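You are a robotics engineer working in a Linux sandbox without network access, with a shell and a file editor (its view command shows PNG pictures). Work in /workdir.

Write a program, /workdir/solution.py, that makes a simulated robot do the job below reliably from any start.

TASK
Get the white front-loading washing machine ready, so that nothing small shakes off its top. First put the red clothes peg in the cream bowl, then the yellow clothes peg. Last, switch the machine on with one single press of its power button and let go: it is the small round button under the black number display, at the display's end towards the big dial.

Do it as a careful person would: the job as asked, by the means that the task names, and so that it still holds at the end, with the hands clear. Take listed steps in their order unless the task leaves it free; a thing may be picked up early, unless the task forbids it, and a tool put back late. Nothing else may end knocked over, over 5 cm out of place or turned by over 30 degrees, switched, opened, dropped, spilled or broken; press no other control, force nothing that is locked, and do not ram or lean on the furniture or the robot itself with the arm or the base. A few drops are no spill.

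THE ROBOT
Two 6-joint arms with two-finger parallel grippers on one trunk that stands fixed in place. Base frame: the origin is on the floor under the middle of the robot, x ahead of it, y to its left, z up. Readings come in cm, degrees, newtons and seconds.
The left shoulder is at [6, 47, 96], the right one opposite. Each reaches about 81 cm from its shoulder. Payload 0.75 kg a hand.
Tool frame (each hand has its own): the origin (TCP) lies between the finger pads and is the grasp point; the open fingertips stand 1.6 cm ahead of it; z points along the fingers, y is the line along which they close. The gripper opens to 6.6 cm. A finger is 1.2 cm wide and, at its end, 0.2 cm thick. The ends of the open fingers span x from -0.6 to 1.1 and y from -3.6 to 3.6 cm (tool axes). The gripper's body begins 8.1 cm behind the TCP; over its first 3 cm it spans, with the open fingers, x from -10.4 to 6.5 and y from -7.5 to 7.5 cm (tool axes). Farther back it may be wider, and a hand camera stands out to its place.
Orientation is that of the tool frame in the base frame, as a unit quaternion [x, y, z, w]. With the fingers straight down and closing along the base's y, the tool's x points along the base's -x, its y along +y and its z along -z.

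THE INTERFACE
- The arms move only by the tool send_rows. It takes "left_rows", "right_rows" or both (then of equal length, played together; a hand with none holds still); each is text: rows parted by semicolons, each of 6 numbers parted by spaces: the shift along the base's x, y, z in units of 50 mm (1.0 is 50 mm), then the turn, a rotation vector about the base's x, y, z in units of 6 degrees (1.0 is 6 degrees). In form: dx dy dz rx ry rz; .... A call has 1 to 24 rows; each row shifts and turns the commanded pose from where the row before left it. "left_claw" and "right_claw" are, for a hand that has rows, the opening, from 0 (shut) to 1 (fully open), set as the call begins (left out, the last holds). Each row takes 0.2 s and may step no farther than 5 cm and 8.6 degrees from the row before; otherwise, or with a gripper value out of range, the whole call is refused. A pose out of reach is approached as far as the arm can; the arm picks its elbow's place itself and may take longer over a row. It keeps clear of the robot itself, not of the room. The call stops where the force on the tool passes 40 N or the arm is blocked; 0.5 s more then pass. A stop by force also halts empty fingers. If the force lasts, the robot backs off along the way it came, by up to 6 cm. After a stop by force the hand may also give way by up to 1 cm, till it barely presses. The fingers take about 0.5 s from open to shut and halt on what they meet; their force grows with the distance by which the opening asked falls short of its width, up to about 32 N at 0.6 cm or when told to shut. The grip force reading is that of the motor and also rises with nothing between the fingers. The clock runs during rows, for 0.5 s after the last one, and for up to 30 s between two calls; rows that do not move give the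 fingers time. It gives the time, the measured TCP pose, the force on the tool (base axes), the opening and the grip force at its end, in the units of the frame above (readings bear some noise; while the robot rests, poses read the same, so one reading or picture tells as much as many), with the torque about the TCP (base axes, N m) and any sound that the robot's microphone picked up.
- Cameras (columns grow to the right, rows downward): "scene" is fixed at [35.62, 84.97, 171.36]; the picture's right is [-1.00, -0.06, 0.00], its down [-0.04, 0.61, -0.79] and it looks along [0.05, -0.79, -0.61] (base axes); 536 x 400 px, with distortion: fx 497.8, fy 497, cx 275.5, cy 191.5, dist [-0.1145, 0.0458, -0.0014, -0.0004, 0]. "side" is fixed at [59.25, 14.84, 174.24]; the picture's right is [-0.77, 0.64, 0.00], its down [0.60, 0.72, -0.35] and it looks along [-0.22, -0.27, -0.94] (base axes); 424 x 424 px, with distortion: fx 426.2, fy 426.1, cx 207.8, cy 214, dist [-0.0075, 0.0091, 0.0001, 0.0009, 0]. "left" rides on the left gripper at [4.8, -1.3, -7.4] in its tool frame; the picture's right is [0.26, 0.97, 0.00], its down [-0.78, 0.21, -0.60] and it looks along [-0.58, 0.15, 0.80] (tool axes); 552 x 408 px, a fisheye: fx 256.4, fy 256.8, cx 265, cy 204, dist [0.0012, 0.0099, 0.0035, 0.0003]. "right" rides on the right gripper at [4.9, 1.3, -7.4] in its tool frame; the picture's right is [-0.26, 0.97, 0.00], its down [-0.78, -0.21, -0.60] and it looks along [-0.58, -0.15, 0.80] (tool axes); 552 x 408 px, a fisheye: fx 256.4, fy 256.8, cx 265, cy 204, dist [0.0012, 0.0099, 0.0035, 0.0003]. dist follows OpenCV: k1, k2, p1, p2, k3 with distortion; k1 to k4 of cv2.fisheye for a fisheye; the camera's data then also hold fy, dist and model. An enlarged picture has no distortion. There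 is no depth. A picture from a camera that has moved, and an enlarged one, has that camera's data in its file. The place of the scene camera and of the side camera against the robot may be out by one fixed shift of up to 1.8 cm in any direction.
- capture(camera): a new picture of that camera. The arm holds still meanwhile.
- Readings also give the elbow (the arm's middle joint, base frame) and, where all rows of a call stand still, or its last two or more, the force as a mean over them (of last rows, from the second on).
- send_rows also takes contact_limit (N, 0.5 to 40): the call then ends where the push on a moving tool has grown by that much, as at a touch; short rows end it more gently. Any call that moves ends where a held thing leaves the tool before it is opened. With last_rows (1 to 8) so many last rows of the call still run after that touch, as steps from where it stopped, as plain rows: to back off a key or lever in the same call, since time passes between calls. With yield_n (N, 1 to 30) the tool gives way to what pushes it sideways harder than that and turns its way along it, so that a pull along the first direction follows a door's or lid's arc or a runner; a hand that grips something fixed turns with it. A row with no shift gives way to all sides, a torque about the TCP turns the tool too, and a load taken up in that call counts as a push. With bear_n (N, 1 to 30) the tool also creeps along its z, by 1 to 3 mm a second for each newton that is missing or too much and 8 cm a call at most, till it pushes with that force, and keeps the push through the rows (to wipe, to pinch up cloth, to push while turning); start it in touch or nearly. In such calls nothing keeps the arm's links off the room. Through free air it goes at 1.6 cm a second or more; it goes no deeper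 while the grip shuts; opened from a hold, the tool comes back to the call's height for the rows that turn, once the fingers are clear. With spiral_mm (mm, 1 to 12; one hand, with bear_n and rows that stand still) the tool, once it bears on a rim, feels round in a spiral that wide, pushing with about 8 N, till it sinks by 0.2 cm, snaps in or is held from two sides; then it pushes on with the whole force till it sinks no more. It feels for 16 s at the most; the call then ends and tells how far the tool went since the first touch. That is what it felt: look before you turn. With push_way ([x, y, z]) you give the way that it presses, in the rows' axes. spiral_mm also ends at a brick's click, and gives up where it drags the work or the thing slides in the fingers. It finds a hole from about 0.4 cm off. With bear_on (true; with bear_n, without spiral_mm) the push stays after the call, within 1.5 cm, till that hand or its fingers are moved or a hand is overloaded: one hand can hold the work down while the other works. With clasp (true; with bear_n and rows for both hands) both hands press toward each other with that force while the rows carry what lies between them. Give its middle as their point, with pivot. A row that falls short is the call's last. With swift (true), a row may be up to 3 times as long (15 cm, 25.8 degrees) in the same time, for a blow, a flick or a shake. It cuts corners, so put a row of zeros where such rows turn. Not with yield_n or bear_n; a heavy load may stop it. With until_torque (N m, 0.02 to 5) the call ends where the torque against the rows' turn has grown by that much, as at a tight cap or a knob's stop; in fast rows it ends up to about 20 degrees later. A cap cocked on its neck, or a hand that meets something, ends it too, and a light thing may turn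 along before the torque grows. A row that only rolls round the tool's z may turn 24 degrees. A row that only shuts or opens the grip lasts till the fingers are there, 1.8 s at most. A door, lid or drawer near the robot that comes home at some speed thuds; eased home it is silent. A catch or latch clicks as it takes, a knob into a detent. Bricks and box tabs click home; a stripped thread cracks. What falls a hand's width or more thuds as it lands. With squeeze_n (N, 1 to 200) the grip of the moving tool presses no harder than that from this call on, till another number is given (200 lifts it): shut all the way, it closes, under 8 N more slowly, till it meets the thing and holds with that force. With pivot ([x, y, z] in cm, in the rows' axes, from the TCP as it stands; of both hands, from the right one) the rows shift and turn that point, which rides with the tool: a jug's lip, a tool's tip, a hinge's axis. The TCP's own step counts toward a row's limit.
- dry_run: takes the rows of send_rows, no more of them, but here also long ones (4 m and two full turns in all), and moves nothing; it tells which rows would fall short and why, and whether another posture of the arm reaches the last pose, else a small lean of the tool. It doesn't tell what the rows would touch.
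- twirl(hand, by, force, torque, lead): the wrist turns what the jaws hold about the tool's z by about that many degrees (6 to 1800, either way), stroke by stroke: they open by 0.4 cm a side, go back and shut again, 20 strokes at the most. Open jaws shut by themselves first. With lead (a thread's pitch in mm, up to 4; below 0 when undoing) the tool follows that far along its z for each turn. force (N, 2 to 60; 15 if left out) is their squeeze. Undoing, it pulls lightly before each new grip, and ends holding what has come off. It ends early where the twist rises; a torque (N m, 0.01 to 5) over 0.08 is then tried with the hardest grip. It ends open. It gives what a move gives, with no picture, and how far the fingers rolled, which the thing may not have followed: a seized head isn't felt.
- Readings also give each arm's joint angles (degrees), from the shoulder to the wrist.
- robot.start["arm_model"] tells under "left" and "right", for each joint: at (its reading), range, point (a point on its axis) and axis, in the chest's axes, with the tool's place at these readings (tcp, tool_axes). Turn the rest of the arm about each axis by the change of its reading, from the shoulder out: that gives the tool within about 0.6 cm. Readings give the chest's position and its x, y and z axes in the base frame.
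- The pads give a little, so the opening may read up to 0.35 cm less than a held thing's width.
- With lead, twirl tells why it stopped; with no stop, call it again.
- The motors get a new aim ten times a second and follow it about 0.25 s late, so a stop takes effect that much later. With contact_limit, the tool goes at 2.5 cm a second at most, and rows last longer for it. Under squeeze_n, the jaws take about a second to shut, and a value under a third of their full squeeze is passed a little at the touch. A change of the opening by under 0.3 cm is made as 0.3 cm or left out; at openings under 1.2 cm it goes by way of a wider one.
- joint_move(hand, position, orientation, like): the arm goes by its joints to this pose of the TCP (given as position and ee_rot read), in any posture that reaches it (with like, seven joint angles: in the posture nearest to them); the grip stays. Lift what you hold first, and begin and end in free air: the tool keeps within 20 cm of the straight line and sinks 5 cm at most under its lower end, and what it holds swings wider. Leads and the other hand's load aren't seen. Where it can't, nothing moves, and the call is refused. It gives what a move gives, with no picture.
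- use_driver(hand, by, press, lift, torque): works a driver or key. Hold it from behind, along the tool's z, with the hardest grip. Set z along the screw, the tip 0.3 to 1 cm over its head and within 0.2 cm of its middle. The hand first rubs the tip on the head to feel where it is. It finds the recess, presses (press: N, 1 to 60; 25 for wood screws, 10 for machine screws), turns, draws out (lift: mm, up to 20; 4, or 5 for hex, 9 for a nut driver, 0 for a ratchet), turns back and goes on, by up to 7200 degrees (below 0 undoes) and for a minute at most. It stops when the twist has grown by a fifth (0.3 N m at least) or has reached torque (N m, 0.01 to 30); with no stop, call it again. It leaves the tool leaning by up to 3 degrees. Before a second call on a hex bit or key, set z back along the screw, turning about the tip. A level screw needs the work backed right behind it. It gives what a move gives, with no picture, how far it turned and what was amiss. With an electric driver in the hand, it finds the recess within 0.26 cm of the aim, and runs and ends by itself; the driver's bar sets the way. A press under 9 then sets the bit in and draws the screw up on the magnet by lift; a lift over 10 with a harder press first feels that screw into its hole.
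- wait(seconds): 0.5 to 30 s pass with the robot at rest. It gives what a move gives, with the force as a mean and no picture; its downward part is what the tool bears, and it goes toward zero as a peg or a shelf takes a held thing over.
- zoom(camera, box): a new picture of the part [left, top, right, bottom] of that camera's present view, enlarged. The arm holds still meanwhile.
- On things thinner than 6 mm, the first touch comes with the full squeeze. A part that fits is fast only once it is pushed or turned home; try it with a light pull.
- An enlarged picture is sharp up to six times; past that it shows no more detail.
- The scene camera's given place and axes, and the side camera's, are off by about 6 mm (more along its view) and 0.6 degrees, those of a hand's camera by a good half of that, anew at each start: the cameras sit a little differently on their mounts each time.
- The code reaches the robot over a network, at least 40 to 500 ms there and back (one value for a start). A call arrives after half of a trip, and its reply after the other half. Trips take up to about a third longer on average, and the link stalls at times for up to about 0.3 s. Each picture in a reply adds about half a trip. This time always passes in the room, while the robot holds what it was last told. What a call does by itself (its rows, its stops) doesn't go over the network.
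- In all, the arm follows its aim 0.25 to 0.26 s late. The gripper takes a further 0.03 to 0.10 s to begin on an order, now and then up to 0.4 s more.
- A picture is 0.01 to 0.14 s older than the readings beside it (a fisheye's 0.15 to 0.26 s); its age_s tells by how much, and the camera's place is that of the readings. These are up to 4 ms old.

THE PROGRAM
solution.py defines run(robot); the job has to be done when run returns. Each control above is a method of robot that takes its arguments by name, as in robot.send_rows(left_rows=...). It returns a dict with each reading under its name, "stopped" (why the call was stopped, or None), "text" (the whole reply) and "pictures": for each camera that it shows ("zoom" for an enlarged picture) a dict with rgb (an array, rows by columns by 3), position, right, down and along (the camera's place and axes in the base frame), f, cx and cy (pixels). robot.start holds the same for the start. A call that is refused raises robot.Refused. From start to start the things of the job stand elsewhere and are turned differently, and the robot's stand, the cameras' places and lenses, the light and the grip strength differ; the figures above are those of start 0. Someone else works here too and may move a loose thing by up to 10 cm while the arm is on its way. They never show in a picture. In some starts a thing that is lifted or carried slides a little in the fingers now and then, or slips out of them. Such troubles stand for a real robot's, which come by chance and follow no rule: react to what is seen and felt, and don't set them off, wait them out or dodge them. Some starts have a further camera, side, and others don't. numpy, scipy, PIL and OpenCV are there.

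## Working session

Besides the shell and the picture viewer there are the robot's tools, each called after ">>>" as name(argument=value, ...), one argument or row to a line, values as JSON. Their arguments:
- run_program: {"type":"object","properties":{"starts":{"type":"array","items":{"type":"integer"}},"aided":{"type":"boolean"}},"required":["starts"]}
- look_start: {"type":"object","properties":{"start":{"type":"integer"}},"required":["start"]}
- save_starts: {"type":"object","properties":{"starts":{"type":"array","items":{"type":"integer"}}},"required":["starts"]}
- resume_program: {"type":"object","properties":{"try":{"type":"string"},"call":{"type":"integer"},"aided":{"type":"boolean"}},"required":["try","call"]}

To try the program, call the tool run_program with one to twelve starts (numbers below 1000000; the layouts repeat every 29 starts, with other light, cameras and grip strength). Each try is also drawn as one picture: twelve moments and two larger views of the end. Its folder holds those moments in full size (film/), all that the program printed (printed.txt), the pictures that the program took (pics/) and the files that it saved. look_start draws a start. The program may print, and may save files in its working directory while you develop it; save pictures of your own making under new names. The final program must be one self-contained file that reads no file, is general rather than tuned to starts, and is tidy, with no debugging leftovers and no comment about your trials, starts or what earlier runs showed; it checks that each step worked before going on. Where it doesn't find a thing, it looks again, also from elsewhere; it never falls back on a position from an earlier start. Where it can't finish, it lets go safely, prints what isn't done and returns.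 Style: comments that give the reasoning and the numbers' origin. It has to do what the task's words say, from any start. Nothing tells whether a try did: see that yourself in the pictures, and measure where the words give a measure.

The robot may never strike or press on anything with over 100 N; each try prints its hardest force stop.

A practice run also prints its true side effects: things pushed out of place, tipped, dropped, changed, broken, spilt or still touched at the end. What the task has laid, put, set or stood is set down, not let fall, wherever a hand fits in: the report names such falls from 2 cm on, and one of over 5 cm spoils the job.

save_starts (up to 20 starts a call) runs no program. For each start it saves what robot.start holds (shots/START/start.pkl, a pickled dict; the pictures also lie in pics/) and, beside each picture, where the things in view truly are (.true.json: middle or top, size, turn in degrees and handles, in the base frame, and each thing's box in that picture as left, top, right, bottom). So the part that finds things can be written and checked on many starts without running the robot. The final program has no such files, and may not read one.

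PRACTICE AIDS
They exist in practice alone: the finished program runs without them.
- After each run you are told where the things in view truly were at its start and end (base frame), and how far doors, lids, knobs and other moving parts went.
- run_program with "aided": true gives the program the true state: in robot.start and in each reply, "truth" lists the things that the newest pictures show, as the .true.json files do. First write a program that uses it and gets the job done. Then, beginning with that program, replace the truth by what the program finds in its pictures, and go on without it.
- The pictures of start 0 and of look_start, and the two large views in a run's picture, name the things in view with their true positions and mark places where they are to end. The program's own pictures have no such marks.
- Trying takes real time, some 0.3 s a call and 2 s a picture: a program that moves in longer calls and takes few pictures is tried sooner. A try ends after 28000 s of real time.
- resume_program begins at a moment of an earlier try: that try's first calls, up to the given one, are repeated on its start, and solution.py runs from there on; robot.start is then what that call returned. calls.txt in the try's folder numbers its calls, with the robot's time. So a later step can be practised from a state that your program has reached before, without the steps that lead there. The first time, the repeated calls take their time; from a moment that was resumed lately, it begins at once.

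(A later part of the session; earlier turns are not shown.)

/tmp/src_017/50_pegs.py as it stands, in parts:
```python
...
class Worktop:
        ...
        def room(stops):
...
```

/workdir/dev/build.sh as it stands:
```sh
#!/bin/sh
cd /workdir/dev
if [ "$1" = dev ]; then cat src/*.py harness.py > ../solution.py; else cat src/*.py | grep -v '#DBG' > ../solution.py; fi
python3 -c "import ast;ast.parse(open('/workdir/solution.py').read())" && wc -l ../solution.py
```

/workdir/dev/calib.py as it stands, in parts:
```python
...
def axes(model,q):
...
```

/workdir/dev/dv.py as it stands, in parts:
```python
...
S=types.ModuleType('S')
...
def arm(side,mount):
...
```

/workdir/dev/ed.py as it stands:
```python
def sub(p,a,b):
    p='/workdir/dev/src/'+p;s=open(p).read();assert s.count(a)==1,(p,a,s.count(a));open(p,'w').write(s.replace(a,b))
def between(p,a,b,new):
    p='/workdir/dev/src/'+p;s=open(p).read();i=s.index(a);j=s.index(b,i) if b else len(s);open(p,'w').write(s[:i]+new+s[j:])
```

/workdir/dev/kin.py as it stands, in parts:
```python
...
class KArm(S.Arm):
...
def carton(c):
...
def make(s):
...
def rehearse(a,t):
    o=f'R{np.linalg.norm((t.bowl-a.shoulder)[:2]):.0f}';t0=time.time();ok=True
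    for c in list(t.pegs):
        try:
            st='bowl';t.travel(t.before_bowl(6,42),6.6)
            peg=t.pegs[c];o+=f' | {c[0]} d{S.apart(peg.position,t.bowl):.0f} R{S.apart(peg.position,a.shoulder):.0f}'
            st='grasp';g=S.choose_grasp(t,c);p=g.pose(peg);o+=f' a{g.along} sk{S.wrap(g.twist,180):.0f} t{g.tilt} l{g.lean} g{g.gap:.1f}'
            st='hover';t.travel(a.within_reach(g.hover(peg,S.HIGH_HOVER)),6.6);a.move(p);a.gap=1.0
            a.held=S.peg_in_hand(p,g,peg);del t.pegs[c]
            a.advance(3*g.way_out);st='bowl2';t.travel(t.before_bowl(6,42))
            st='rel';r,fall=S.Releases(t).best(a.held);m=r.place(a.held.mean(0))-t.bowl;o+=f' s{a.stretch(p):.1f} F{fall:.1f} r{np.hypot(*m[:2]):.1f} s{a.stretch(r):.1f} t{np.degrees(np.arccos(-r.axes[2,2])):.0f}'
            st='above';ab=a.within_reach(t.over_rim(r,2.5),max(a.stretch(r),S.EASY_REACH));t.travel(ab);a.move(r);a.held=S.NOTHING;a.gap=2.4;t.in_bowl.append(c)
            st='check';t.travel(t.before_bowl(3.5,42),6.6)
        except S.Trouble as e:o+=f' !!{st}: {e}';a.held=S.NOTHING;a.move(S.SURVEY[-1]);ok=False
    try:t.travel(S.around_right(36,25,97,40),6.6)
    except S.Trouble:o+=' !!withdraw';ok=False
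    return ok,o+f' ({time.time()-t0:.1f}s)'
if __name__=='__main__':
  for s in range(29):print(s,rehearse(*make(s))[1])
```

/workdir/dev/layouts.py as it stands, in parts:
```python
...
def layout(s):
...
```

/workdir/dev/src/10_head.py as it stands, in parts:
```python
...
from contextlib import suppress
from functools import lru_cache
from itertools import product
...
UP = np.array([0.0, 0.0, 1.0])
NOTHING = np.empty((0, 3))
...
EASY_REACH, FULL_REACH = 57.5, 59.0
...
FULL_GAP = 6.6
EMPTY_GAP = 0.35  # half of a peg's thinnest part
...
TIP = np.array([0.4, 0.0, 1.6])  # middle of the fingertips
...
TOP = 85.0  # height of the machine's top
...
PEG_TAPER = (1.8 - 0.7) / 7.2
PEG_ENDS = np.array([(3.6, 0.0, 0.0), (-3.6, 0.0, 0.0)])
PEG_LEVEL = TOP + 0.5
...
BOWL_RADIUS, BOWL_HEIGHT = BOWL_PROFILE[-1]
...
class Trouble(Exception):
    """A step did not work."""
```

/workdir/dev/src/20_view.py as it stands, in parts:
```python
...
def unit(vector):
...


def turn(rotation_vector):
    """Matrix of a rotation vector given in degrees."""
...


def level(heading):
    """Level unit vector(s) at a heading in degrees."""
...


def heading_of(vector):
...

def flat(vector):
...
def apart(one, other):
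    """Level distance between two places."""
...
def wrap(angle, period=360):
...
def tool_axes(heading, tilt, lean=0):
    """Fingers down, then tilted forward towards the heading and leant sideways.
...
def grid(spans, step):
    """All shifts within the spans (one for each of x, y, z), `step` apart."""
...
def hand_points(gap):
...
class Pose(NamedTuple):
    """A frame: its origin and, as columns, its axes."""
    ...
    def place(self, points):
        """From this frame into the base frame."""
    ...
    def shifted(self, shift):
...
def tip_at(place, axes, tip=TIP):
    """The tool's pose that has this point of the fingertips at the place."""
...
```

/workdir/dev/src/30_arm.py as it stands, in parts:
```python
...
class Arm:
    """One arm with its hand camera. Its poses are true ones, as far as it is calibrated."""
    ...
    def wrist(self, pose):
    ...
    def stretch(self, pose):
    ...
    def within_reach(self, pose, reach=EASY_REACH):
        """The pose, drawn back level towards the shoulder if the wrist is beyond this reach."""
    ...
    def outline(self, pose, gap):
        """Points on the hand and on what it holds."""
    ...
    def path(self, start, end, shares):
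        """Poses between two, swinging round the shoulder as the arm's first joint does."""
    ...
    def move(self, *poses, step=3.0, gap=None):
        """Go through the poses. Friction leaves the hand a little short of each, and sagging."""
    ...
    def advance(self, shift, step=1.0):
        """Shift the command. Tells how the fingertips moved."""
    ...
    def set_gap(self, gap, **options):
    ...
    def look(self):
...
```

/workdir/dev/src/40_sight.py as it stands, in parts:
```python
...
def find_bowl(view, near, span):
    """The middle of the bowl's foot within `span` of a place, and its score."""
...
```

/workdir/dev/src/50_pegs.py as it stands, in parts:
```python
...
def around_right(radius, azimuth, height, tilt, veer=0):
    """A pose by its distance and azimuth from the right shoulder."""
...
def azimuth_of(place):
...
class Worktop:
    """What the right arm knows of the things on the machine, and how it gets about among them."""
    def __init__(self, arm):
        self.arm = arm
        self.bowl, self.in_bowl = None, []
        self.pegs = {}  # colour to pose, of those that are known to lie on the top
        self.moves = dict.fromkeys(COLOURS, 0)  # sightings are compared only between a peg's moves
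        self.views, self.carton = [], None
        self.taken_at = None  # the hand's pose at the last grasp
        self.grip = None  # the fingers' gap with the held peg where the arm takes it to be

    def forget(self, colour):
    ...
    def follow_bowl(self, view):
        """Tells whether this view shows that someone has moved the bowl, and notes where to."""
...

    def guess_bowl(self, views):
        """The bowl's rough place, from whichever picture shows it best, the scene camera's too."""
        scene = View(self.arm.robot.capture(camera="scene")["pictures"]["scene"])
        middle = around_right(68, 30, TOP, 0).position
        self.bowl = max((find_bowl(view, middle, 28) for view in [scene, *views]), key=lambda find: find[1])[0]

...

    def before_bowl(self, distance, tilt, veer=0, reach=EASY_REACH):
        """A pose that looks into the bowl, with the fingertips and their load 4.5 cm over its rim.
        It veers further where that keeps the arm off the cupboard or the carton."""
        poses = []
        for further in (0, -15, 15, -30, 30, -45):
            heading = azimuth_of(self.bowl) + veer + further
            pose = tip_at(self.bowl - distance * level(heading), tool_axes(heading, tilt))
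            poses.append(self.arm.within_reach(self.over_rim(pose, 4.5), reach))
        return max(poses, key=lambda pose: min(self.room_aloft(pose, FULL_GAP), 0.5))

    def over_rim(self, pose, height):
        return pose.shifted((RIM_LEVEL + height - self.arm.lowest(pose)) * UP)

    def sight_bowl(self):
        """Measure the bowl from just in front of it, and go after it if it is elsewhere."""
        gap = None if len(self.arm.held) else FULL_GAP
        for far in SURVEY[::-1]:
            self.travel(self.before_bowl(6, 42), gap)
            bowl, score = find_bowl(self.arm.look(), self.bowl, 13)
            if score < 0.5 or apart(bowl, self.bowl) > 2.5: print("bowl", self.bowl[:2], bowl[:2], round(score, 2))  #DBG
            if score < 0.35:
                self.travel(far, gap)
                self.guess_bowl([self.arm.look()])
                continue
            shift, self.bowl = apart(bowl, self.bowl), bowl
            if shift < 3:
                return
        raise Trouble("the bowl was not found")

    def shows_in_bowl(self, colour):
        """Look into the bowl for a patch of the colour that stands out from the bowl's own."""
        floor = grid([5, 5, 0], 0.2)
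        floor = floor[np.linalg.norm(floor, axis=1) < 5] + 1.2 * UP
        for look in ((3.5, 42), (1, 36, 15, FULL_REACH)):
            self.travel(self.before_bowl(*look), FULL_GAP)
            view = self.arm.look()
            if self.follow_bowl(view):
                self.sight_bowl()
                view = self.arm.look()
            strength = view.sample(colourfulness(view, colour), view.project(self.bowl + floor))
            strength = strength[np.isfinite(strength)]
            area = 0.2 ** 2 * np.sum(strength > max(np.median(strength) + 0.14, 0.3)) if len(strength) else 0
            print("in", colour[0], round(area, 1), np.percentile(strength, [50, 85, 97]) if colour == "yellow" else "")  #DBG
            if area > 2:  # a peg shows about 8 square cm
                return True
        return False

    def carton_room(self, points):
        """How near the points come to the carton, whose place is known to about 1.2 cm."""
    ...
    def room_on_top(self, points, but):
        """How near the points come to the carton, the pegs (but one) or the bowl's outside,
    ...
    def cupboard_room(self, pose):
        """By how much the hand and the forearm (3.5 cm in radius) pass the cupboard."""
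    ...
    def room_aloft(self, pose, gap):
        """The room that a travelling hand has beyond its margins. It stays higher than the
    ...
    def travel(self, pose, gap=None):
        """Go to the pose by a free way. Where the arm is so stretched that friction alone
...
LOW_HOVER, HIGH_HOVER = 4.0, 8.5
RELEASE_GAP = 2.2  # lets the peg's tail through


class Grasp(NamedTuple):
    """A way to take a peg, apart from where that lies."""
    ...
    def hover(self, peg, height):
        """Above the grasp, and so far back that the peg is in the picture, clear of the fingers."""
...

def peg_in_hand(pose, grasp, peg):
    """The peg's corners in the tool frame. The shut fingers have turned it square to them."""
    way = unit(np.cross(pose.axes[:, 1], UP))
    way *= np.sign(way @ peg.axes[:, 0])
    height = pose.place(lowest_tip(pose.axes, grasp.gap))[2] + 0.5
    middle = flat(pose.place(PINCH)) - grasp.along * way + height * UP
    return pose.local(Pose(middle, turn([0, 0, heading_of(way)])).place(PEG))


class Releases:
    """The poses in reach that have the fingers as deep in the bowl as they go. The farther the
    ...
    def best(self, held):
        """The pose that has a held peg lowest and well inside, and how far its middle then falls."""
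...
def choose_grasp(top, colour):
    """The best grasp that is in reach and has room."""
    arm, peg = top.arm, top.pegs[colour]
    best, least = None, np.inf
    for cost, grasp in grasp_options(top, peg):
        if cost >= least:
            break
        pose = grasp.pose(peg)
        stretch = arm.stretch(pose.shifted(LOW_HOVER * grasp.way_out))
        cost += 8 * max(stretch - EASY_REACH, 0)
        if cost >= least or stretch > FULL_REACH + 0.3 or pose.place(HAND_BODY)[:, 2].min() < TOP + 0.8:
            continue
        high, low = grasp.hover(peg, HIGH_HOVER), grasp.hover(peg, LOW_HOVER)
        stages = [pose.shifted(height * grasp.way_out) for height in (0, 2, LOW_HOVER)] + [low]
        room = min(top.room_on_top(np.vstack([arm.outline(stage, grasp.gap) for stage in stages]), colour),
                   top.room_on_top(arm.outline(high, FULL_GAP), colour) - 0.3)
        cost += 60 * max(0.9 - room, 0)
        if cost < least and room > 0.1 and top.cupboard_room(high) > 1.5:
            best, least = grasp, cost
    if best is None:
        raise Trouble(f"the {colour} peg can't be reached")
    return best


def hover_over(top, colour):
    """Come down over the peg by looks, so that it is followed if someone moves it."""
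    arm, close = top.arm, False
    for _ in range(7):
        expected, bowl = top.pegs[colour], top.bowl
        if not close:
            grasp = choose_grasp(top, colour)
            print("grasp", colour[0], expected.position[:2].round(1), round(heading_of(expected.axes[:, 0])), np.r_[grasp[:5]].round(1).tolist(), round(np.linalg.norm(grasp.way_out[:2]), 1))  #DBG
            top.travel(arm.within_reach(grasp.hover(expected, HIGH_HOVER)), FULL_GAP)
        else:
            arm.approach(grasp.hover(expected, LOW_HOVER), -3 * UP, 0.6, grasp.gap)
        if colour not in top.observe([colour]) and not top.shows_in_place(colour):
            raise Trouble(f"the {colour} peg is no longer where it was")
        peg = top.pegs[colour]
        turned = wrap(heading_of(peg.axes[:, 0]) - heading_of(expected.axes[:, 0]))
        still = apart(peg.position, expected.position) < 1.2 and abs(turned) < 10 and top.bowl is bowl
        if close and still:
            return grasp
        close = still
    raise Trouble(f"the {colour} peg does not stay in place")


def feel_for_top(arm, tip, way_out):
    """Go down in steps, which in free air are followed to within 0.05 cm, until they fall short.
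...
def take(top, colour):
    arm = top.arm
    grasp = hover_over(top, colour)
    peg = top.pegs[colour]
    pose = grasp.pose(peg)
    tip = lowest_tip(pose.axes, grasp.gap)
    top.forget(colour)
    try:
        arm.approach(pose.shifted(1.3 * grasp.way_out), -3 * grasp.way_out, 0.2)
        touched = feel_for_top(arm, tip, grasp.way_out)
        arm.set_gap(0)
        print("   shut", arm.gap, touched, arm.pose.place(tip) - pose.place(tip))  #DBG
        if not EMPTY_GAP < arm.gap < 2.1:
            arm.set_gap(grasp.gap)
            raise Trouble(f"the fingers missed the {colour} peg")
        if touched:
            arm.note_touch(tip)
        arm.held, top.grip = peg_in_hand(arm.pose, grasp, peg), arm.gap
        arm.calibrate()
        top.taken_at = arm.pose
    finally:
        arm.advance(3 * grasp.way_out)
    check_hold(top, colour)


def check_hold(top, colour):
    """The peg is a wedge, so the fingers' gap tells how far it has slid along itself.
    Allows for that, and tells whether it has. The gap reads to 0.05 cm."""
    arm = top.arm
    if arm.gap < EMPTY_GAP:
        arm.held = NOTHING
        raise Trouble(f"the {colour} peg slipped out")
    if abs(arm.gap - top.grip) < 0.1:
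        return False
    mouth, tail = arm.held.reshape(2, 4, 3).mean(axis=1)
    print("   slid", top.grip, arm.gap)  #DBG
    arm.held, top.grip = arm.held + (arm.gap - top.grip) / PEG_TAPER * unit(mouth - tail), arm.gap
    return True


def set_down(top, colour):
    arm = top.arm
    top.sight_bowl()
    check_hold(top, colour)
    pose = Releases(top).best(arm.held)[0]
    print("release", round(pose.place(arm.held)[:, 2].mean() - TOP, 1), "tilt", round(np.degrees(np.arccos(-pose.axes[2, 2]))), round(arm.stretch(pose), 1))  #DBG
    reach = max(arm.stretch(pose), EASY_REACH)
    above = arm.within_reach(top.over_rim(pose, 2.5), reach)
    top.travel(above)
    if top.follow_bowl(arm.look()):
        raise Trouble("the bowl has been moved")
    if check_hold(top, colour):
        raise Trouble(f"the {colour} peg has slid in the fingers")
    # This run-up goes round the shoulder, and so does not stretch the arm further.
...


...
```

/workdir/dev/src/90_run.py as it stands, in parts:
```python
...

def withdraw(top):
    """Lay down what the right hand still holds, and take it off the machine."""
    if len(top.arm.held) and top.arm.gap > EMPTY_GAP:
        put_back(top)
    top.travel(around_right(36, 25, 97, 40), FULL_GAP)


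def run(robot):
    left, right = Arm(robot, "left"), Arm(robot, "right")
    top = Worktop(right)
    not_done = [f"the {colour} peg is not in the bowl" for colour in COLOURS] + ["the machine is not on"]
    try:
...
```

```bash
cd /workdir/dev; cat > /tmp/e.py <<'E'
import sys; sys.path.insert(0,'/workdir/dev')
from ed import *
between('50_pegs.py','    def before_bowl(','    def over_rim','''    def before_bowl(self, distance, height=4.5):
        """A pose that looks into the bowl, with the fingertips and their load so high over its rim.
        It veers where that keeps the arm off the cupboard or the carton."""
        poses = []
        for veer in (0, -15, 15, -30, 30, -45):
            heading = azimuth_of(self.bowl) + veer
            pose = tip_at(self.bowl - distance * level(heading), tool_axes(heading, 42))
            poses.append(self.arm.within_reach(self.over_rim(pose, height)))
        return max(poses, key=lambda pose: min(self.room_aloft(pose, FULL_GAP), 0.5))

''')
between('50_pegs.py','            self.travel(self.before_bowl(6, 42), gap)','        raise Trouble("the bowl was not found")','''            self.travel(self.before_bowl(6), gap)
            bowl, score = find_bowl(self.arm.look(), self.bowl, 13)
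            shift = apart(bowl, self.bowl)
            if score < 0.4 or shift > 2.5: print("bowl", self.bowl[:2], bowl[:2], round(score, 2))  #DBG
            # A held peg hides much of the outline, so less will do right where the bowl was.
            if score < (0.15 if shift < 1.5 else 0.35):
                self.travel(far, gap)
                self.guess_bowl([self.arm.look()])
                continue
            self.bowl = bowl
            if shift < 3:
                return
''')
sub('50_pegs.py','''        for look in ((3.5, 42), (1, 36, 15, FULL_REACH)):
            self.travel(self.before_bowl(*look), FULL_GAP)
''','''        for look in ((3.5, 4.5), (6, 8)):  # from the second, the near wall hides none of the floor
            with suppress(Trouble):
                self.travel(self.before_bowl(*look), FULL_GAP)
''')
E
python3 /tmp/e.py; sed -i 's/before_bowl(6,42)/before_bowl(6)/g; s/t.travel(t.before_bowl(3.5,42),6.6)/t.travel(t.before_bowl(3.5),6.6);st="check2";t.travel(t.before_bowl(6,8),6.6)/' kin.py; python3 kin.py | grep '!!' | cut -c1-250
cat > /tmp/h.py <<'E'
import sys; sys.path.insert(0,'/workdir/dev')
from kin import *
from itertools import product
def best_room(t,c,tilts,leans,skews,hover):
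    a=t.arm;peg=t.pegs[c];best=(-9,None)
    for along,about,tilt,lean,skew in product((-1,.5,1.5,2.4),(0,180),tilts,leans,skews):
        if abs(S.wrap(S.heading_of(peg.axes[:,0])+about+skew-S.azimuth_of(peg.position)))>70:continue
        slant=np.clip((11-S.apart(peg.position,t.bowl))/5,0,.7);wo=S.UP+slant*S.unit(S.flat(peg.position-t.bowl))
        g=S.Grasp(along,about+skew,tilt,lean,3+.03*abs(skew),wo);p=g.pose(peg)
        if a.stretch(p.shifted(4*wo))>59.3 or p.place(S.HAND_BODY)[:,2].min()<85.8:continue
        st=[p.shifted(h*wo) for h in(0,2,4)]+([g.hover(peg,4)] if hover else [])
        r=t.room_on_top(np.vstack([a.outline(s,g.gap) for s in st]),c)
        if r>best[0]:best=(round(r,1),g[:4])
    return best
for s,d in((13,(-5.8,5.9)),(19,(-5.2,.2)),(20,(-5.1,4.2)),(19,(-4.7,-1.1)),(20,(-8.6,.3)),(19,(-4,2.9)),(4,(-7.1,-1.1)),(19,(-9.8,-1.4)),(7,(-6.3,-.3))):
    a,t=make(s);t.bowl=t.bowl+np.r_[d,0];del t.pegs['red'];c='yellow'
    A=(range(30,51,5),(0,-6,6,-12,12),range(-50,51,10))
    o=f'{s} now {best_room(t,c,*A,1)[0]} nohover {best_room(t,c,*A,0)[0]} wide {best_room(t,c,range(30,56,5),(0,-12,12,-24,24,-36,36),range(-60,61,10),1)}'
    b=t.bowl;t.bowl=b+4*S.level(S.azimuth_of(b)-90);o+=f' right4 {best_room(t,c,*A,1)[0]}'
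    print(o)
E
python3 /tmp/h.py
```

```text
13 now -0.6 nohover -0.6 wide (np.float64(0.2), (-1, -60, 50, 24)) right4 2.7
19 now -0.6 nohover -0.6 wide (np.float64(-0.4), (1.5, 150, 50, -24)) right4 1.6
20 now -1.6 nohover -1.6 wide (np.float64(-0.6), (2.4, 120, 40, 36)) right4 1.7
19 now -0.2 nohover -0.2 wide (np.float64(0.5), (1.5, 150, 50, -24)) right4 2.6
20 now -1.0 nohover -1.0 wide (np.float64(-0.9), (1.5, 200, 35, -36)) right4 1.1
19 now -1.6 nohover -1.6 wide (np.float64(-1.3), (0.5, 190, 35, -36)) right4 1.3
4 now -0.5 nohover -0.5 wide (np.float64(-0.1), (2.4, 10, 30, -36)) right4 2.5
19 now -0.3 nohover -0.3 wide (np.float64(0.1), (-1, 170, 50, -24)) right4 0.6
7 now -0.9 nohover -0.9 wide (np.float64(-0.1), (-1, 140, 30, -36)) right4 2.6
```

```bash
cd /workdir/dev; cat > /tmp/e.py <<'E'
import sys; sys.path.insert(0,'/workdir/dev')
from ed import *
sub('50_pegs.py','''        self.bowl, self.in_bowl = None, []
''','''        self.bowl, self.in_bowl, self.bowl_drawn = None, [], False
''')
sub('50_pegs.py','''    """The best grasp that is in reach and has room."""''','''    """The best grasp that is in reach and has room, or None."""''')
between('50_pegs.py','''    if best is None:
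        raise Trouble(f"the {colour} peg can't be reached")''','def hover_over','''    return best


def draw_bowl(top, side):
    """Pinch the rim on its left (1) or right (-1), and draw the bowl to that side."""
    arm, heading = top.arm, azimuth_of(top.bowl)
    aside = side * level(heading + 90)
    # 1.5 cm under the rim, the wall is 6.65 cm from the middle and leans out by 15 degrees.
    wall = top.bowl + 6.65 * aside + level(heading) + (BOWL_HEIGHT - 1.5) * UP
    poses = [tip_at(wall, tool_axes(heading, tilt, -15 * side)) for tilt in range(30, 56, 5)]
    pose = next((pose for pose in poses if arm.stretch(pose) < EASY_REACH - 0.5), poses[-1])
    top.travel(arm.within_reach(top.over_rim(pose, 2.5)), 3.2)
    top.bowl_drawn = True
    try:
        arm.approach(pose, -3 * UP, 0.5)
        arm.set_gap(0, squeeze_n=8)
        print("   rim", arm.gap)  #DBG
        moved = arm.advance(BOWL_DRAW * aside)
        arm.advance((BOWL_DRAW - moved @ aside) * aside)
    finally:
        arm.set_gap(3.2, squeeze_n=200)
    top.bowl = top.bowl + BOWL_DRAW * aside
    top.sight_bowl()


def make_room(top, colour):
    """A far peg right behind the bowl can't be taken. So the bowl is drawn a little aside,
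    once at most, if that helps. Tells the grasp that there then is."""
    bowl = top.bowl
    for side in () if top.bowl_drawn else (-1, 1):
        trial = copy(top)
        trial.bowl = bowl + side * BOWL_DRAW * level(azimuth_of(bowl) + 90)
        if top.carton_room(trial.bowl[None]) > BOWL_RADIUS and choose_grasp(trial, colour):
            draw_bowl(top, side)
            break
    grasp = choose_grasp(top, colour)
    if grasp is None:
        raise Trouble(f"the {colour} peg can't be reached")
    return grasp


''')
sub('50_pegs.py','''        expected, bowl = top.pegs[colour], top.bowl
        if not close:
            grasp = choose_grasp(top, colour)
''','''        expected = top.pegs[colour]
        if not close:
            grasp = choose_grasp(top, colour) or make_room(top, colour)
            bowl = top.bowl
''')
sub('50_pegs.py','''RELEASE_GAP = 2.2  # lets the peg's tail through
''','''RELEASE_GAP = 2.2  # lets the peg's tail through
BOWL_DRAW = 3.5  # leaves the bowl well within 5 cm of its place
''')
sub('10_head.py','''from functools''','''from copy import copy
from functools''')
E
python3 /tmp/e.py; cat > /tmp/h2.py <<'E'
import sys; sys.path.insert(0,'/workdir/dev')
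from kin import *
S.Worktop.sight_bowl=lambda t:t.travel(t.before_bowl(6),6.6)
KArm.reply={}
ap=S.Arm.approach
def approach(a,pose,*x):
    P=pose.place(S.hand_points(3.2));tip=pose.place(S.TIP);print('   pinch',tip-t.bowl,'z axis',pose.axes[:,2],'aside comp',pose.axes[:,2]@S.level(S.azimuth_of(t.bowl)+90),'str',round(a.stretch(pose),1),'cup',round(t.cupboard_room(pose),1),'body low',pose.place(S.HAND_BODY)[:,2].min().round(1));a.move(pose)
KArm.approach=approach
for s,d in((13,(-5.8,5.9)),(19,(-5.2,.2)),(20,(-5.1,4.2)),(19,(-4.7,-1.1)),(20,(-8.6,.3)),(19,(-4,2.9)),(4,(-7.1,-1.1)),(19,(-9.8,-1.4)),(7,(-6.3,-.3))):
    a,t=make(s);t.bowl=t.bowl+np.r_[d,0];del t.pegs['red'];t0=time.time()
    try:print(s,S.make_room(t,'yellow')[:5],round(time.time()-t0))
    except S.Trouble as e:print(s,e)
E
python3 /tmp/h2.py | grep -v rim
```

```text
   pinch [ 4.47 -5.02  4.75] z axis [ 0.49  0.54 -0.68] aside comp 0.1830127018922193 str 55.9 cup 7.8 body low 91.8
13 (0.5, -25, 50, 0, 4.55) 2
   pinch [ 4.82 -4.69  4.75] z axis [ 0.33  0.52 -0.79] aside comp 0.21201214989665476 str 55.5 cup 7.4 body low 93.1
19 (2.4, 130, 50, 0, 5.3) 3
   pinch [ 4.8  -4.71  4.75] z axis [ 0.51  0.59 -0.62] aside comp 0.166365675342802 str 56.6 cup 10.0 body low 91.0
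20 (2.4, 165, 50, -6, 3.45) 2
   pinch [ 4.72 -4.79  4.75] z axis [ 0.27  0.48 -0.84] aside comp 0.22414386804201347 str 56.9 cup 7.5 body low 93.7
19 (0.5, 145, 50, 0, 4.85) 2
   pinch [ 4.73 -4.78  4.75] z axis [ 0.34  0.51 -0.79] aside comp 0.21201214989665473 str 56.5 cup 7.8 body low 93.1
20 (2.4, 150, 50, 0, 4.699999999999999) 3
   pinch [ 4.92 -4.58  4.75] z axis [ 0.38  0.56 -0.74] aside comp 0.19826689127414615 str 56.2 cup 8.9 body low 92.4
19 (2.4, 135, 50, -6, 4.35) 4
   pinch [ 4.67 -4.84  4.75] z axis [ 0.28  0.47 -0.84] aside comp 0.22414386804201325 str 54.3 cup 5.7 body low 93.7
4 (0.5, -45, 50, 0, 5.1499999999999995) 3
   pinch [ 4.94 -4.56  4.75] z axis [ 0.25  0.49 -0.84] aside comp 0.2241438680420136 str 52.9 cup 6.2 body low 93.7
19 (0.5, 180, 45, -12, 3.8) 2
7 there is no free way for the right hand
```

```bash
cd /workdir/dev; ./build.sh dev; cat >> ../solution.py <<'E'

# test hook: hem the yellow peg in with the bowl first
_pa=put_away
def put_away(top,colour,attempt):
    global BOWL_DRAW
    if colour=='yellow' and not attempt:
        y=top.pegs['yellow'].position
        BOWL_DRAW=float((y-top.bowl)@level(azimuth_of(top.bowl)+90))-6.0
        b=top.bowl;print('hook draw',BOWL_DRAW)
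        draw_bowl(top,1);top.bowl_drawn=False;BOWL_DRAW=3.5
        print('hook moved',top.bowl-b)
    return _pa(top,colour,attempt)
E
```

```text
1348 ../solution.py
```

>>> run_program(
  starts=[19,20,13],
  aided=true,
)

```text
start 19: the program ran to its end; ended at 404 s after 227 calls; force stops 0; side effects: crumb bowl was pushed out of place; picture: runs/023_start19/film.png
truly, at the start (base frame, cm): clothes peg middle [45.0, -22.9, 85.5], turned 47.0 degrees; crumb bowl middle [62.3, -8.3, 88.2], turned 130.0 degrees; clothes peg middle [57.3, 4.5, 85.5], turned -121.0 degrees; washing machine power button middle [42.7, -4.5, 76.0], slid to -0.0 (shut 0.0, open 0.2); clothes peg jaw middle [44.5, -22.2, 85.5], turned to -0.0 degrees (shut 0.0, open 14.0); washing machine start button middle [35.3, -11.9, 76.0], slid to -0.0 (shut 0.0, open 0.2); right laundry drawer middle [54.4, -43.1, 129.6], slid to 0.0 (shut 0.0, open 21.8); clothes peg jaw middle [57.9, 3.9, 85.5], turned to -0.0 degrees (shut 0.0, open 14.0); washing machine program dial middle [53.1, 7.0, 77.6], turned to 0.0 degrees (shut 0.0, open 315.0); washing powder box middle [67.5, 14.6, 97.5], turned -135.0 degrees
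truly, at the end (base frame, cm): clothes peg middle [59.8, -2.8, 85.9], turned 45.0 degrees; crumb bowl middle [59.0, -2.3, 88.2], turned 136.0 degrees; clothes peg middle [57.1, 4.9, 85.5], turned -124.0 degrees; washing machine power button middle [42.7, -4.5, 76.0], slid to -0.0 (shut 0.0, open 0.2); washing machine start button middle [35.3, -11.9, 76.0], slid to -0.0 (shut 0.0, open 0.2); clothes peg jaw middle [59.3, -2.1, 85.9], turned to -0.0 degrees (shut 0.0, open 14.0); right laundry drawer middle [54.4, -43.1, 129.6], slid to 0.0 (shut 0.0, open 21.8); clothes peg jaw middle [57.7, 4.3, 85.5], turned to -0.0 degrees (shut 0.0, open 14.0); washing powder box middle [67.5, 14.6, 97.5], turned -135.0 degrees; washing machine program dial middle [53.1, 7.0, 77.6], turned to 0.0 degrees (shut 0.0, open 315.0)
truly, parts that move: washing machine power button slides from 0 (shut) to 2 (open) mm: -0 at the start, -0 to -0 on the way, -0 at the end; clothes peg jaw turns from 0 (shut) to 14 (open) degrees: -0 at the start, -0 to -0 on the way, -0 at the end; washing machine start button slides from 0 (shut) to 2 (open) mm: -0 at the start, -0 to -0 on the way, -0 at the end; right laundry drawer slides from 0 (shut) to 218 (open) mm: 0 at the start, 0 to 0 on the way, 0 at the end; clothes peg jaw turns from 0 (shut) to 14 (open) degrees: -0 at the start, -0 to -0 on the way, -0 at the end; washing machine program dial turns from 0 (shut) to 315 (open) degrees: 0 at the start, 0 to 0 on the way, 0 at the end; washing machine soap drawer slides from 0 (shut) to 200 (open) mm: 0 at the start, 0 to 0 on the way, 0 at the end; clothes peg jaw turns from 0 (shut) to 14 (open) degrees: -0 at the start, -0 to -0 on the way, -0 at the end
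grasp r [ 44.6 -22.2] 49 [0.5, 0.0, 30.0, 0.0, 3.8] 0.0
   shut 1.06 True [ 0.22  0.02 -0.03]
release 1.6 tilt 34 58.2
in r 6.4 
hook draw 6.9549464174509215
   rim 0.53
hook moved [-3.18  5.86  0.  ]
Trying again, since the yellow peg can't be reached.
in y 0.0 [0.2  0.25 0.3 ]
in y 0.0 [0.19 0.25 0.29]
Trying again, since the yellow peg was not found.
in y 0.0 [0.2  0.25 0.3 ]
in y 0.0 [0.19 0.25 0.29]
Trying again, since the yellow peg was not found.
in y 0.0 [0.21 0.25 0.3 ]
in y 0.0 [0.19 0.25 0.28]
Trying again, since the yellow peg was not found.
in y 0.0 [0.2  0.25 0.3 ]
in y 0.0 [0.2  0.25 0.29]
Trying again, since the yellow peg was not found.
in y 0.0 [0.2  0.25 0.3 ]
in y 0.0 [0.2  0.25 0.29]
Trying again, since the yellow peg was not found.
in y 0.0 [0.2  0.26 0.3 ]
in y 0.0 [0.2  0.25 0.29]
Trying again, since the yellow peg was not found.
in y 0.0 [0.2  0.25 0.3 ]
in y 0.0 [0.19 0.25 0.29]
Stopped, since the yellow peg was not found. Not done: the yellow peg is not in the bowl; the machine is not on.
calls 227 views 103

start 20: the program ran to its end; ended at 223 s after 123 calls; force stops 0; side effects: clothes peg was let fall 5 cm into its place; clothes peg was let fall 4 cm into its place; picture: runs/023_start20/film.png
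truly, at the start (base frame, cm): clothes peg middle [52.1, -21.2, 85.5], turned -98.0 degrees; crumb bowl middle [67.4, -8.8, 88.2], turned 22.0 degrees; clothes peg middle [59.6, 2.8, 85.5], turned -139.0 degrees; washing machine power button middle [39.2, -1.0, 76.0], slid to -0.0 (shut 0.0, open 0.2); right laundry drawer middle [50.8, -39.5, 129.6], slid to 0.0 (shut 0.0, open 21.8); clothes peg jaw middle [52.9, -21.5, 85.5], turned to -0.0 degrees (shut 0.0, open 14.0); washing machine start button middle [31.7, -8.4, 76.0], slid to -0.0 (shut 0.0, open 0.2); washing machine program dial middle [49.5, 10.6, 77.6], turned to 0.0 degrees (shut 0.0, open 315.0); clothes peg jaw middle [60.0, 2.1, 85.5], turned to -0.0 degrees (shut 0.0, open 14.0)
truly, at the end (base frame, cm): clothes peg middle [75.0, -10.6, 85.9], turned -141.0 degrees; crumb bowl middle [75.0, -10.9, 88.2], turned 32.0 degrees; clothes peg middle [74.7, -8.7, 86.4], turned -164.0 degrees; washing machine power button middle [39.2, -1.0, 76.0], slid to -0.0 (shut 0.0, open 0.2); washing machine start button middle [31.7, -8.4, 76.0], slid to -0.0 (shut 0.0, open 0.2); washing machine program dial middle [49.5, 10.6, 77.6], turned to 0.0 degrees (shut 0.0, open 315.0); right laundry drawer middle [50.8, -39.5, 129.6], slid to 0.0 (shut 0.0, open 21.8); clothes peg jaw middle [75.4, -11.3, 85.9], turned to -0.0 degrees (shut 0.0, open 14.0); clothes peg jaw middle [74.8, -9.5, 86.7], turned to -0.0 degrees (shut 0.0, open 14.0)
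truly, parts that move: washing machine power button slides from 0 (shut) to 2 (open) mm: -0 at the start, -0 to 1.1 on the way, -0 at the end; right laundry drawer slides from 0 (shut) to 218 (open) mm: 0 at the start, 0 to 0 on the way, 0 at the end; clothes peg jaw turns from 0 (shut) to 14 (open) degrees: -0 at the start, -0 to -0 on the way, -0 at the end; washing machine start button slides from 0 (shut) to 2 (open) mm: -0 at the start, -0 to -0 on the way, -0 at the end; washing machine program dial turns from 0 (shut) to 315 (open) degrees: 0 at the start, 0 to 0 on the way, 0 at the end; clothes peg jaw turns from 0 (shut) to 14 (open) degrees: -0 at the start, -0 to -0 on the way, -0 at the end; clothes peg jaw turns from 0 (shut) to 14 (open) degrees: -0 at the start, -0 to -0 on the way, -0 at the end; washing machine soap drawer slides from 0 (shut) to 200 (open) mm: 0 at the start, 0 to 0 on the way, 0 at the end
grasp r [ 52.7 -21.8] -98 [0.5, 180.0, 10.0, 0.0, 3.8] 0.0
   shut 1.15 True [ 0.29 -0.05  0.1 ]
bowl [67.79 -9.55] [ 75.94 -12.35] 0.41
release 6.4 tilt 56 59.0
in r 0.6 
in r 3.6 
hook draw 13.674993767000995
Trying again, since the right arm does not get to its aim.
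in y 0.0 [0.23 0.26 0.28]
in y 0.0 [0.17 0.23 0.27]
grasp y [60.2  1.8] -139 [0.5, 180.0, 50.0, 0.0, 3.8] 0.0
   shut 1.22 True [ 0.18 -0.16  0.22]
bowl [ 76.04 -12.2 ] [ 75.49 -11.8 ] 0.32
release 6.1 tilt 58 59.0
in y 4.1 [0.23 0.26 0.43]
  CALL 118 None click
   pressed 1 0.13 [-0.7  -0.1  -0.39]
lit 0.41
Both pegs are in the bowl, and the machine is on.
calls 123 views 41

start 13: the program ran to its end; ended at 198 s after 118 calls; force stops 0; side effects: none; picture: runs/023_start13/film.png
truly, at the start (base frame, cm): clothes peg middle [50.0, -20.1, 85.5], turned 38.0 degrees; crumb bowl middle [68.9, -15.6, 88.2], turned 153.0 degrees; clothes peg middle [60.3, -2.1, 85.5], turned 42.0 degrees; washing machine power button middle [39.2, -1.0, 76.0], slid to -0.0 (shut 0.0, open 0.2); clothes peg jaw middle [49.6, -19.4, 85.5], turned to -0.0 degrees (shut 0.0, open 14.0); right laundry drawer middle [50.8, -39.5, 129.6], slid to 0.0 (shut 0.0, open 21.8); washing machine start button middle [31.7, -8.4, 76.0], slid to -0.0 (shut 0.0, open 0.2); washing machine program dial middle [49.5, 10.6, 77.6], turned to 0.0 degrees (shut 0.0, open 315.0); clothes peg jaw middle [59.9, -1.4, 85.5], turned to -0.0 degrees (shut 0.0, open 14.0)
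truly, at the end (base frame, cm): clothes peg middle [68.1, -13.4, 85.9], turned 38.0 degrees; crumb bowl middle [67.2, -12.6, 88.2], turned 166.0 degrees; clothes peg middle [66.3, -11.1, 86.3], turned 29.0 degrees; washing machine power button middle [39.2, -1.0, 76.0], slid to -0.0 (shut 0.0, open 0.2); washing machine start button middle [31.7, -8.4, 76.0], slid to -0.0 (shut 0.0, open 0.2); washing machine program dial middle [49.5, 10.6, 77.6], turned to 0.0 degrees (shut 0.0, open 315.0); right laundry drawer middle [50.8, -39.5, 129.6], slid to 0.0 (shut 0.0, open 21.8); clothes peg jaw middle [66.7, -11.7, 85.9], turned to -0.0 degrees (shut 0.0, open 14.0); clothes peg jaw middle [67.7, -12.7, 85.9], turned to -0.0 degrees (shut 0.0, open 14.0)
truly, parts that move: washing machine power button slides from 0 (shut) to 2 (open) mm: -0 at the start, -0 to 1.4 on the way, -0 at the end; clothes peg jaw turns from 0 (shut) to 14 (open) degrees: -0 at the start, -0 to -0 on the way, -0 at the end; right laundry drawer slides from 0 (shut) to 218 (open) mm: 0 at the start, 0 to 0 on the way, 0 at the end; washing machine start button slides from 0 (shut) to 2 (open) mm: -0 at the start, -0 to -0 on the way, -0 at the end; washing machine program dial turns from 0 (shut) to 315 (open) degrees: 0 at the start, 0 to 0 on the way, 0 at the end; clothes peg jaw turns from 0 (shut) to 14 (open) degrees: -0 at the start, -0 to -0 on the way, -0 at the end; washing machine soap drawer slides from 0 (shut) to 200 (open) mm: 0 at the start, 0 to 0 on the way, 0 at the end; clothes peg jaw turns from 0 (shut) to 14 (open) degrees: -0 at the start, -0 to -0 on the way, -0 at the end
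grasp r [ 49.9 -19.8] 38 [0.5, 0.0, 30.0, 0.0, 3.8] 0.0
   shut 1.07 True [ 0.24 -0.22  0.14]
release 2.6 tilt 40 58.9
in r 6.6 
hook draw 10.556651692751565
   rim 0.78
hook moved [-4.56  9.32  0.  ]
grasp y [60.2 -1.9] 42 [-2.4, -45.0, 50.0, 0.0, 5.1] 0.7
  CALL 76 None thud
   shut 0.81 True [ 0.13 -0.16  0.09]
bowl [64.83 -6.48] [ 67.48 -12.88] 0.49
release 3.2 tilt 34 58.8
   at [-0.29 -0.2  -0.22]
in y 7.0 [0.23 0.3  0.44]
  CALL 113 None click
   pressed 1 0 [-0.52 -0.13 -0.2 ]
lit 0.43
Both pegs are in the bowl, and the machine is on.
calls 118 views 39
```

```bash
cd /workdir/dev
cat > /tmp/e.py <<'E'
import sys; sys.path.insert(0,'/workdir/dev')
from ed import *
sub('50_pegs.py','''        self.bowl, self.in_bowl, self.bowl_drawn = None, [], False
''','''        self.bowl, self.in_bowl = None, []
        self.drawn = 0  # how far the hand has drawn the bowl to the right
''')
sub('50_pegs.py','''        self.taken_at = None  # the hand's pose at the last grasp
''','''        self.spots = []  # where pegs were taken: places that are surely on the machine
        self.taken_with = None  # the hand's axes at the last grasp
''')
sub('50_pegs.py','''        top.taken_at = arm.pose
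''','''        top.spots.append(peg.position)
        top.taken_with = arm.pose.axes
''')
sub('50_pegs.py','''BOWL_DRAW = 3.5  # leaves the bowl well within 5 cm of its place
''','''MOST_FALL = 4.2  # of a peg into the bowl; 5 cm would spoil the job
''')
between('50_pegs.py','def draw_bowl(','def hover_over','''def draw_bowl(top, distance):
    """Pinch the right side of the rim, and slide the bowl so far to the right."""
    arm, heading = top.arm, azimuth_of(top.bowl)
    right = level(heading - 90)
    # 1.5 cm under the rim, the wall is 6.65 cm from the middle and leans out by 15 degrees.
    wall = top.bowl + 6.65 * right + level(heading) + (BOWL_HEIGHT - 1.5) * UP
    poses = [tip_at(wall, tool_axes(heading, tilt, 15)) for tilt in range(30, 56, 5)]
    pose = min(poses, key=lambda pose: max(arm.stretch(pose), EASY_REACH - 0.5))
    if arm.stretch(pose) > FULL_REACH:
        raise Trouble("the bowl's rim is out of reach")
    top.travel(arm.within_reach(top.over_rim(pose, 2.5)), 3.2)
    top.check_bowl()
    arm.approach(pose, -3 * UP, 0.5)
    arm.set_gap(0, squeeze_n=8)
    print("   rim", arm.gap, distance)  #DBG
    start = arm.pose.position
    try:
        if arm.gap < 0.2:  # half of the wall's thickness
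            raise Trouble("the fingers missed the bowl's rim")
        for _ in range(2):  # friction leaves the first go a centimetre short
            arm.advance((distance - (arm.pose.position - start) @ right) * right)
    finally:
        drawn = (arm.pose.position - start) @ right
        top.bowl, top.drawn = top.bowl + drawn * right, top.drawn + drawn
        arm.set_gap(3.2, squeeze_n=200)
    top.sight_bowl()


def make_room(top, colour):
    """A far peg right behind the bowl can't be taken. So slide the bowl aside, where that helps,
    to the right, since the carton and the machine's front edge are on the left.
    Tells the grasp that there then is."""
    for distance in (6, 9, 12) if top.drawn < 3 else ():
        trial = copy(top)
        trial.bowl = top.bowl + distance * level(azimuth_of(top.bowl) - 90)
        clear = all(apart(peg.position, trial.bowl) > BOWL_RADIUS + 3.6 for peg in top.pegs.values())
        if clear and choose_grasp(trial, colour):
            draw_bowl(top, distance)
            if grasp := choose_grasp(top, colour):
                return grasp
            break
    raise Trouble(f"the {colour} peg can't be reached")


''')
sub('50_pegs.py','''    def guess_bowl(''','''    def check_bowl(self):
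        """A last look before the hand goes down to the bowl."""
        if self.follow_bowl(self.arm.look()):
            raise Trouble("the bowl has been moved")

    def guess_bowl(''')
between('50_pegs.py','def set_down(',None,'''def lay_down(top):
    """Lay the held peg on a near, free spot, with its mouth pointing outwards as far as may be.
    There it can be taken by that end with the hand upright. Tells its pose."""
    arm, options = top.arm, []
    mouth, tail = ends_of(arm.held)
    for spot, angle in product(top.spots, range(0, 360, 10)):
        pose = tip_at(spot, turn([0, 0, angle]) @ top.taken_with, (mouth + tail) / 2)
        heading, azimuth = heading_of(pose.axes @ (mouth - tail)), azimuth_of(spot)
        if (abs(wrap(heading_of(-pose.axes[:, 0]) - azimuth)) < 100 and arm.stretch(pose) < FULL_REACH
                and top.room_on_top(arm.outline(pose, RELEASE_GAP), None) > 0.3
                and top.room_aloft(top.over_rim(pose, 2.5), RELEASE_GAP) > 0):
            cost = apart(spot, arm.shoulder) + 0.1 * abs(wrap(heading - azimuth))
            options.append((cost, pose, Pose(spot, turn([0, 0, heading]))))
    if not options:
        raise Trouble("there is no room to lay the peg down")
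    _, pose, peg = min(options, key=lambda option: option[0])
    top.travel(arm.within_reach(top.over_rim(pose, 2.5)))
    top.check_bowl()
    arm.approach(pose.shifted(1.3 * UP), -3 * UP, 0.5)
    feel_for_top(arm, arm.held[np.argmin(arm.held @ pose.axes[2])], UP)
    let_go(arm)
    print("laid", peg.position[:2], round(heading_of(peg.axes[:, 0])))  #DBG
    return peg


def let_go(arm):
    arm.set_gap(RELEASE_GAP)
    arm.held = NOTHING


def set_in_bowl(top, colour):
    arm = top.arm
    pose = Releases(top).best(arm.held)[0]
    print("release", round(pose.place(arm.held)[:, 2].mean() - TOP, 1), "tilt", round(np.degrees(np.arccos(-pose.axes[2, 2]))), round(arm.stretch(pose), 1))  #DBG
    top.travel(arm.within_reach(top.over_rim(pose, 2.5), max(arm.stretch(pose), EASY_REACH)))
    top.check_bowl()
    if check_hold(top, colour):
        raise Trouble(f"the {colour} peg has slid in the fingers")
    # This run-up goes round the shoulder, and so does not stretch the arm further.
    span = arm.wrist(pose) - arm.shoulder
    down = unit(np.cross(np.cross(UP, span), span))
    arm.approach(pose.shifted(-2 * down), 3 * down, 0.4)
    arm.advance(((pose.position - arm.pose.position) @ down) * down)
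    if np.linalg.norm(arm.pose.place(TIP) - pose.place(TIP)) > 0.7: print("   at", arm.pose.place(TIP) - pose.place(TIP))  #DBG
    let_go(arm)


def bring(top, colour):
    """Get the peg into the fingers and before the bowl. Tells how far it would fall into that."""
    if not len(top.arm.held):
        if colour not in top.pegs:
            top.search(colour)
        take(top, colour)
    top.sight_bowl()
    check_hold(top, colour)
    return Releases(top).best(top.arm.held)[1]


def put_away(top, colour, attempt):
    """Get the peg into the bowl. Later attempts begin by finding out where it has got to."""
    arm = top.arm
    if attempt:
        top.forget(colour)
        if arm.gap < EMPTY_GAP:
            arm.held = NOTHING
        if not len(arm.held) and top.shows_in_bowl(colour):
            return
    if bring(top, colour) > MOST_FALL and attempt < 4:
        top.pegs[colour] = lay_down(top)
        bring(top, colour)
    set_in_bowl(top, colour)
    if not top.shows_in_bowl(colour):
        raise Trouble(f"the {colour} peg does not show in the bowl")


''')
sub('50_pegs.py','''    mouth, tail = arm.held.reshape(2, 4, 3).mean(axis=1)
''','''    mouth, tail = ends_of(arm.held)
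''')
sub('50_pegs.py','''def peg_in_hand(''','''def ends_of(corners):
    """The middles of a peg's mouth and tail."""
    return corners.reshape(2, 4, 3).mean(axis=1)


def peg_in_hand(''')
sub('10_head.py','''PEG_ENDS = np.array([(3.6, 0.0, 0.0), (-3.6, 0.0, 0.0)])''','''PEG_ENDS = np.array([(3.6, 0.0, 0.0), (-3.6, 0.0, 0.0)])''')
between('90_run.py','def withdraw(','def run(','''def withdraw(top):
    """Lay down what the right hand still holds, slide the bowl back, and leave the machine."""
    if len(top.arm.held) and top.arm.gap > EMPTY_GAP:
        lay_down(top)
    if abs(top.drawn) > 2:
        draw_bowl(top, -top.drawn)
    top.travel(around_right(36, 25, 97, 40), FULL_GAP)


''')
E
python3 /tmp/e.py; cat > kin3.py <<'E'
"""rehearsal of the real put_away with sight stubbed out; bowl moved at random"""
from kin import *
import builtins
OUT=[]
S.print=lambda *a:OUT.append(' '.join(map(str,a)))
def setup(a,t):
    truth=dict(t.pegs);t.views=[None]
    t.sight_bowl=lambda:t.travel(t.before_bowl(6),None if len(a.held) else 6.6)
    t.check_bowl=lambda:None
    def observe(cs=None):return {c:1 for c in cs}
    t.observe=observe
    def inb(c):t.travel(t.before_bowl(3.5),6.6);return any(o.startswith('release') for o in OUT[t.mark:])
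    t.shows_in_bowl=inb
    def search(c):raise S.Trouble('search')
    t.search=search
    a.approach=lambda pose,run,within=0,gap=None:a.move(pose.shifted(-run),pose,gap=gap)
    a.calibrate=lambda *x:None
    sg=a.set_gap
    def set_gap(g,**k):a.gap=g or 1.0
    a.set_gap=set_gap
S.feel_for_top=lambda arm,tip,way:(arm.advance((85-arm.pose.place(tip)[2])*way),False)[1]
def play(s,d):
    a,t=make(s);t.bowl=t.bowl+d;setup(a,t);OUT.clear();ok=True;R=S.apart(t.bowl,a.shoulder)
    try:
        t.sight_bowl()
        for c in list(t.pegs):t.mark=len(OUT);S.put_away(t,c,0);t.in_bowl.append(c)
        S.withdraw(t)
    except S.Trouble as e:
        import traceback;ok=False;OUT.append('!! '+str(e)[:25]+' @'+'/'.join(f.name for f in traceback.extract_tb(e.__traceback__)[2:-1]))
    rel=[float(o.split()[1]) for o in OUT if o.startswith('release')]
    txt=' | '.join(o.strip() for o in OUT if not o.strip().startswith(('shut','at')))
    return ok and max(rel)<5.5,f'{s} {d[:2].round(1).tolist()} R{R:.0f} {txt}',('laid' in txt,'rim' in txt)
if __name__=='__main__':
  rng=np.random.default_rng(int(sys.argv[1]));n=bad=0;cnt=np.zeros(2)
  while n<int(sys.argv[2]):
    s=int(rng.integers(29));a,t=make(s);bt=layout(s)[3]
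    if bt is None or len(t.pegs)<2:continue
    d=rng.uniform(5,10)*S.level(rng.uniform(0,360));p=t.bowl+d;u,v=(p-bt)@lib.U,(p-bt)@lib.V
    if not(5<u<51 and -10<v<41) or S.apart(p,a.shoulder)>81:continue
    if min(np.linalg.norm((q.place(S.grid([3.6,0,0],.4))-p)[:,:2],axis=1).min() for q in t.pegs.values())<6:continue
    if t.carton is not None and t.carton.query(p[:2])[0]<7.3:continue
    n+=1;ok,o,f=play(s,d);cnt+=f
    if not ok:bad+=1;print(o)
  print(bad,'of',n,'laid/drawn',cnt)
E
(python3 kin3.py 1 100 > /tmp/k1.txt 2>&1 &  python3 kin3.py 2 100 > /tmp/k2.txt 2>&1; wait); cat /tmp/k1.txt /tmp/k2.txt | sed -e 's/\.0\b//g' -e 's/grasp //g' -e 's/release/rel/g' | cut -c1-330
```

```text
3 [7, -4] R79 r [ 51.5 -23.8] 2 [2.4, 0, 0, 0, 3.8] 0 | !! there is no free way for  @bring/<lambda>
20 [7.8, -1.4] R78 r [ 52.6 -21.2] -98 [2.4, 30, 0, 0, 4.7] 0 | !! there is no free way for  @bring/<lambda>
23 [5.6, -1.3] R76 r [ 48.8 -27.3] 166 [0.5, 180, 45, 0, 3.8] 0 | laid [ 48.79 -27.32] 106 | r [ 48.8 -27.3] 106 [2.4, 0, 5, 0, 3.8] 0 | !! there is no free way for  @bring/<lambda>
0 [4.3, 6.6] R78 r [ 50.9 -24.7] 23 [2.4, 0, 0, 0, 3.8] 0 | !! there is no free way for  @bring/<lambda>
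0 [4.7, 7] R79 r [ 50.9 -24.7] 23 [2.4, 0, 0, 0, 3.8] 0 | !! there is no free way for  @bring/<lambda>
5 of 100 laid/drawn [21.  3.]
21 [-3.5, -5.3] R60 r [ 51.6 -28.3] 106 [0.5, 5, 50, 0, 4] 0 | !! there is no free way for  @bring/take/hover_over
20 [4.9, 3.6] R78 r [ 52.6 -21.2] -98 [2.4, 30, 0, 0, 4.7] 0 | !! there is no free way for  @bring/<lambda>
23 [9.8, -0.7] R80 r [ 48.8 -27.3] 166 [0.5, 180, 45, 0, 3.8] 0 | laid [ 48.79 -27.32] 106 | r [ 48.8 -27.3] 106 [1.5, 0, 0, 0, 3.8] 0 | !! there is no free way for  @bring/<lambda>
3 of 100 laid/drawn [28.  2.]
```

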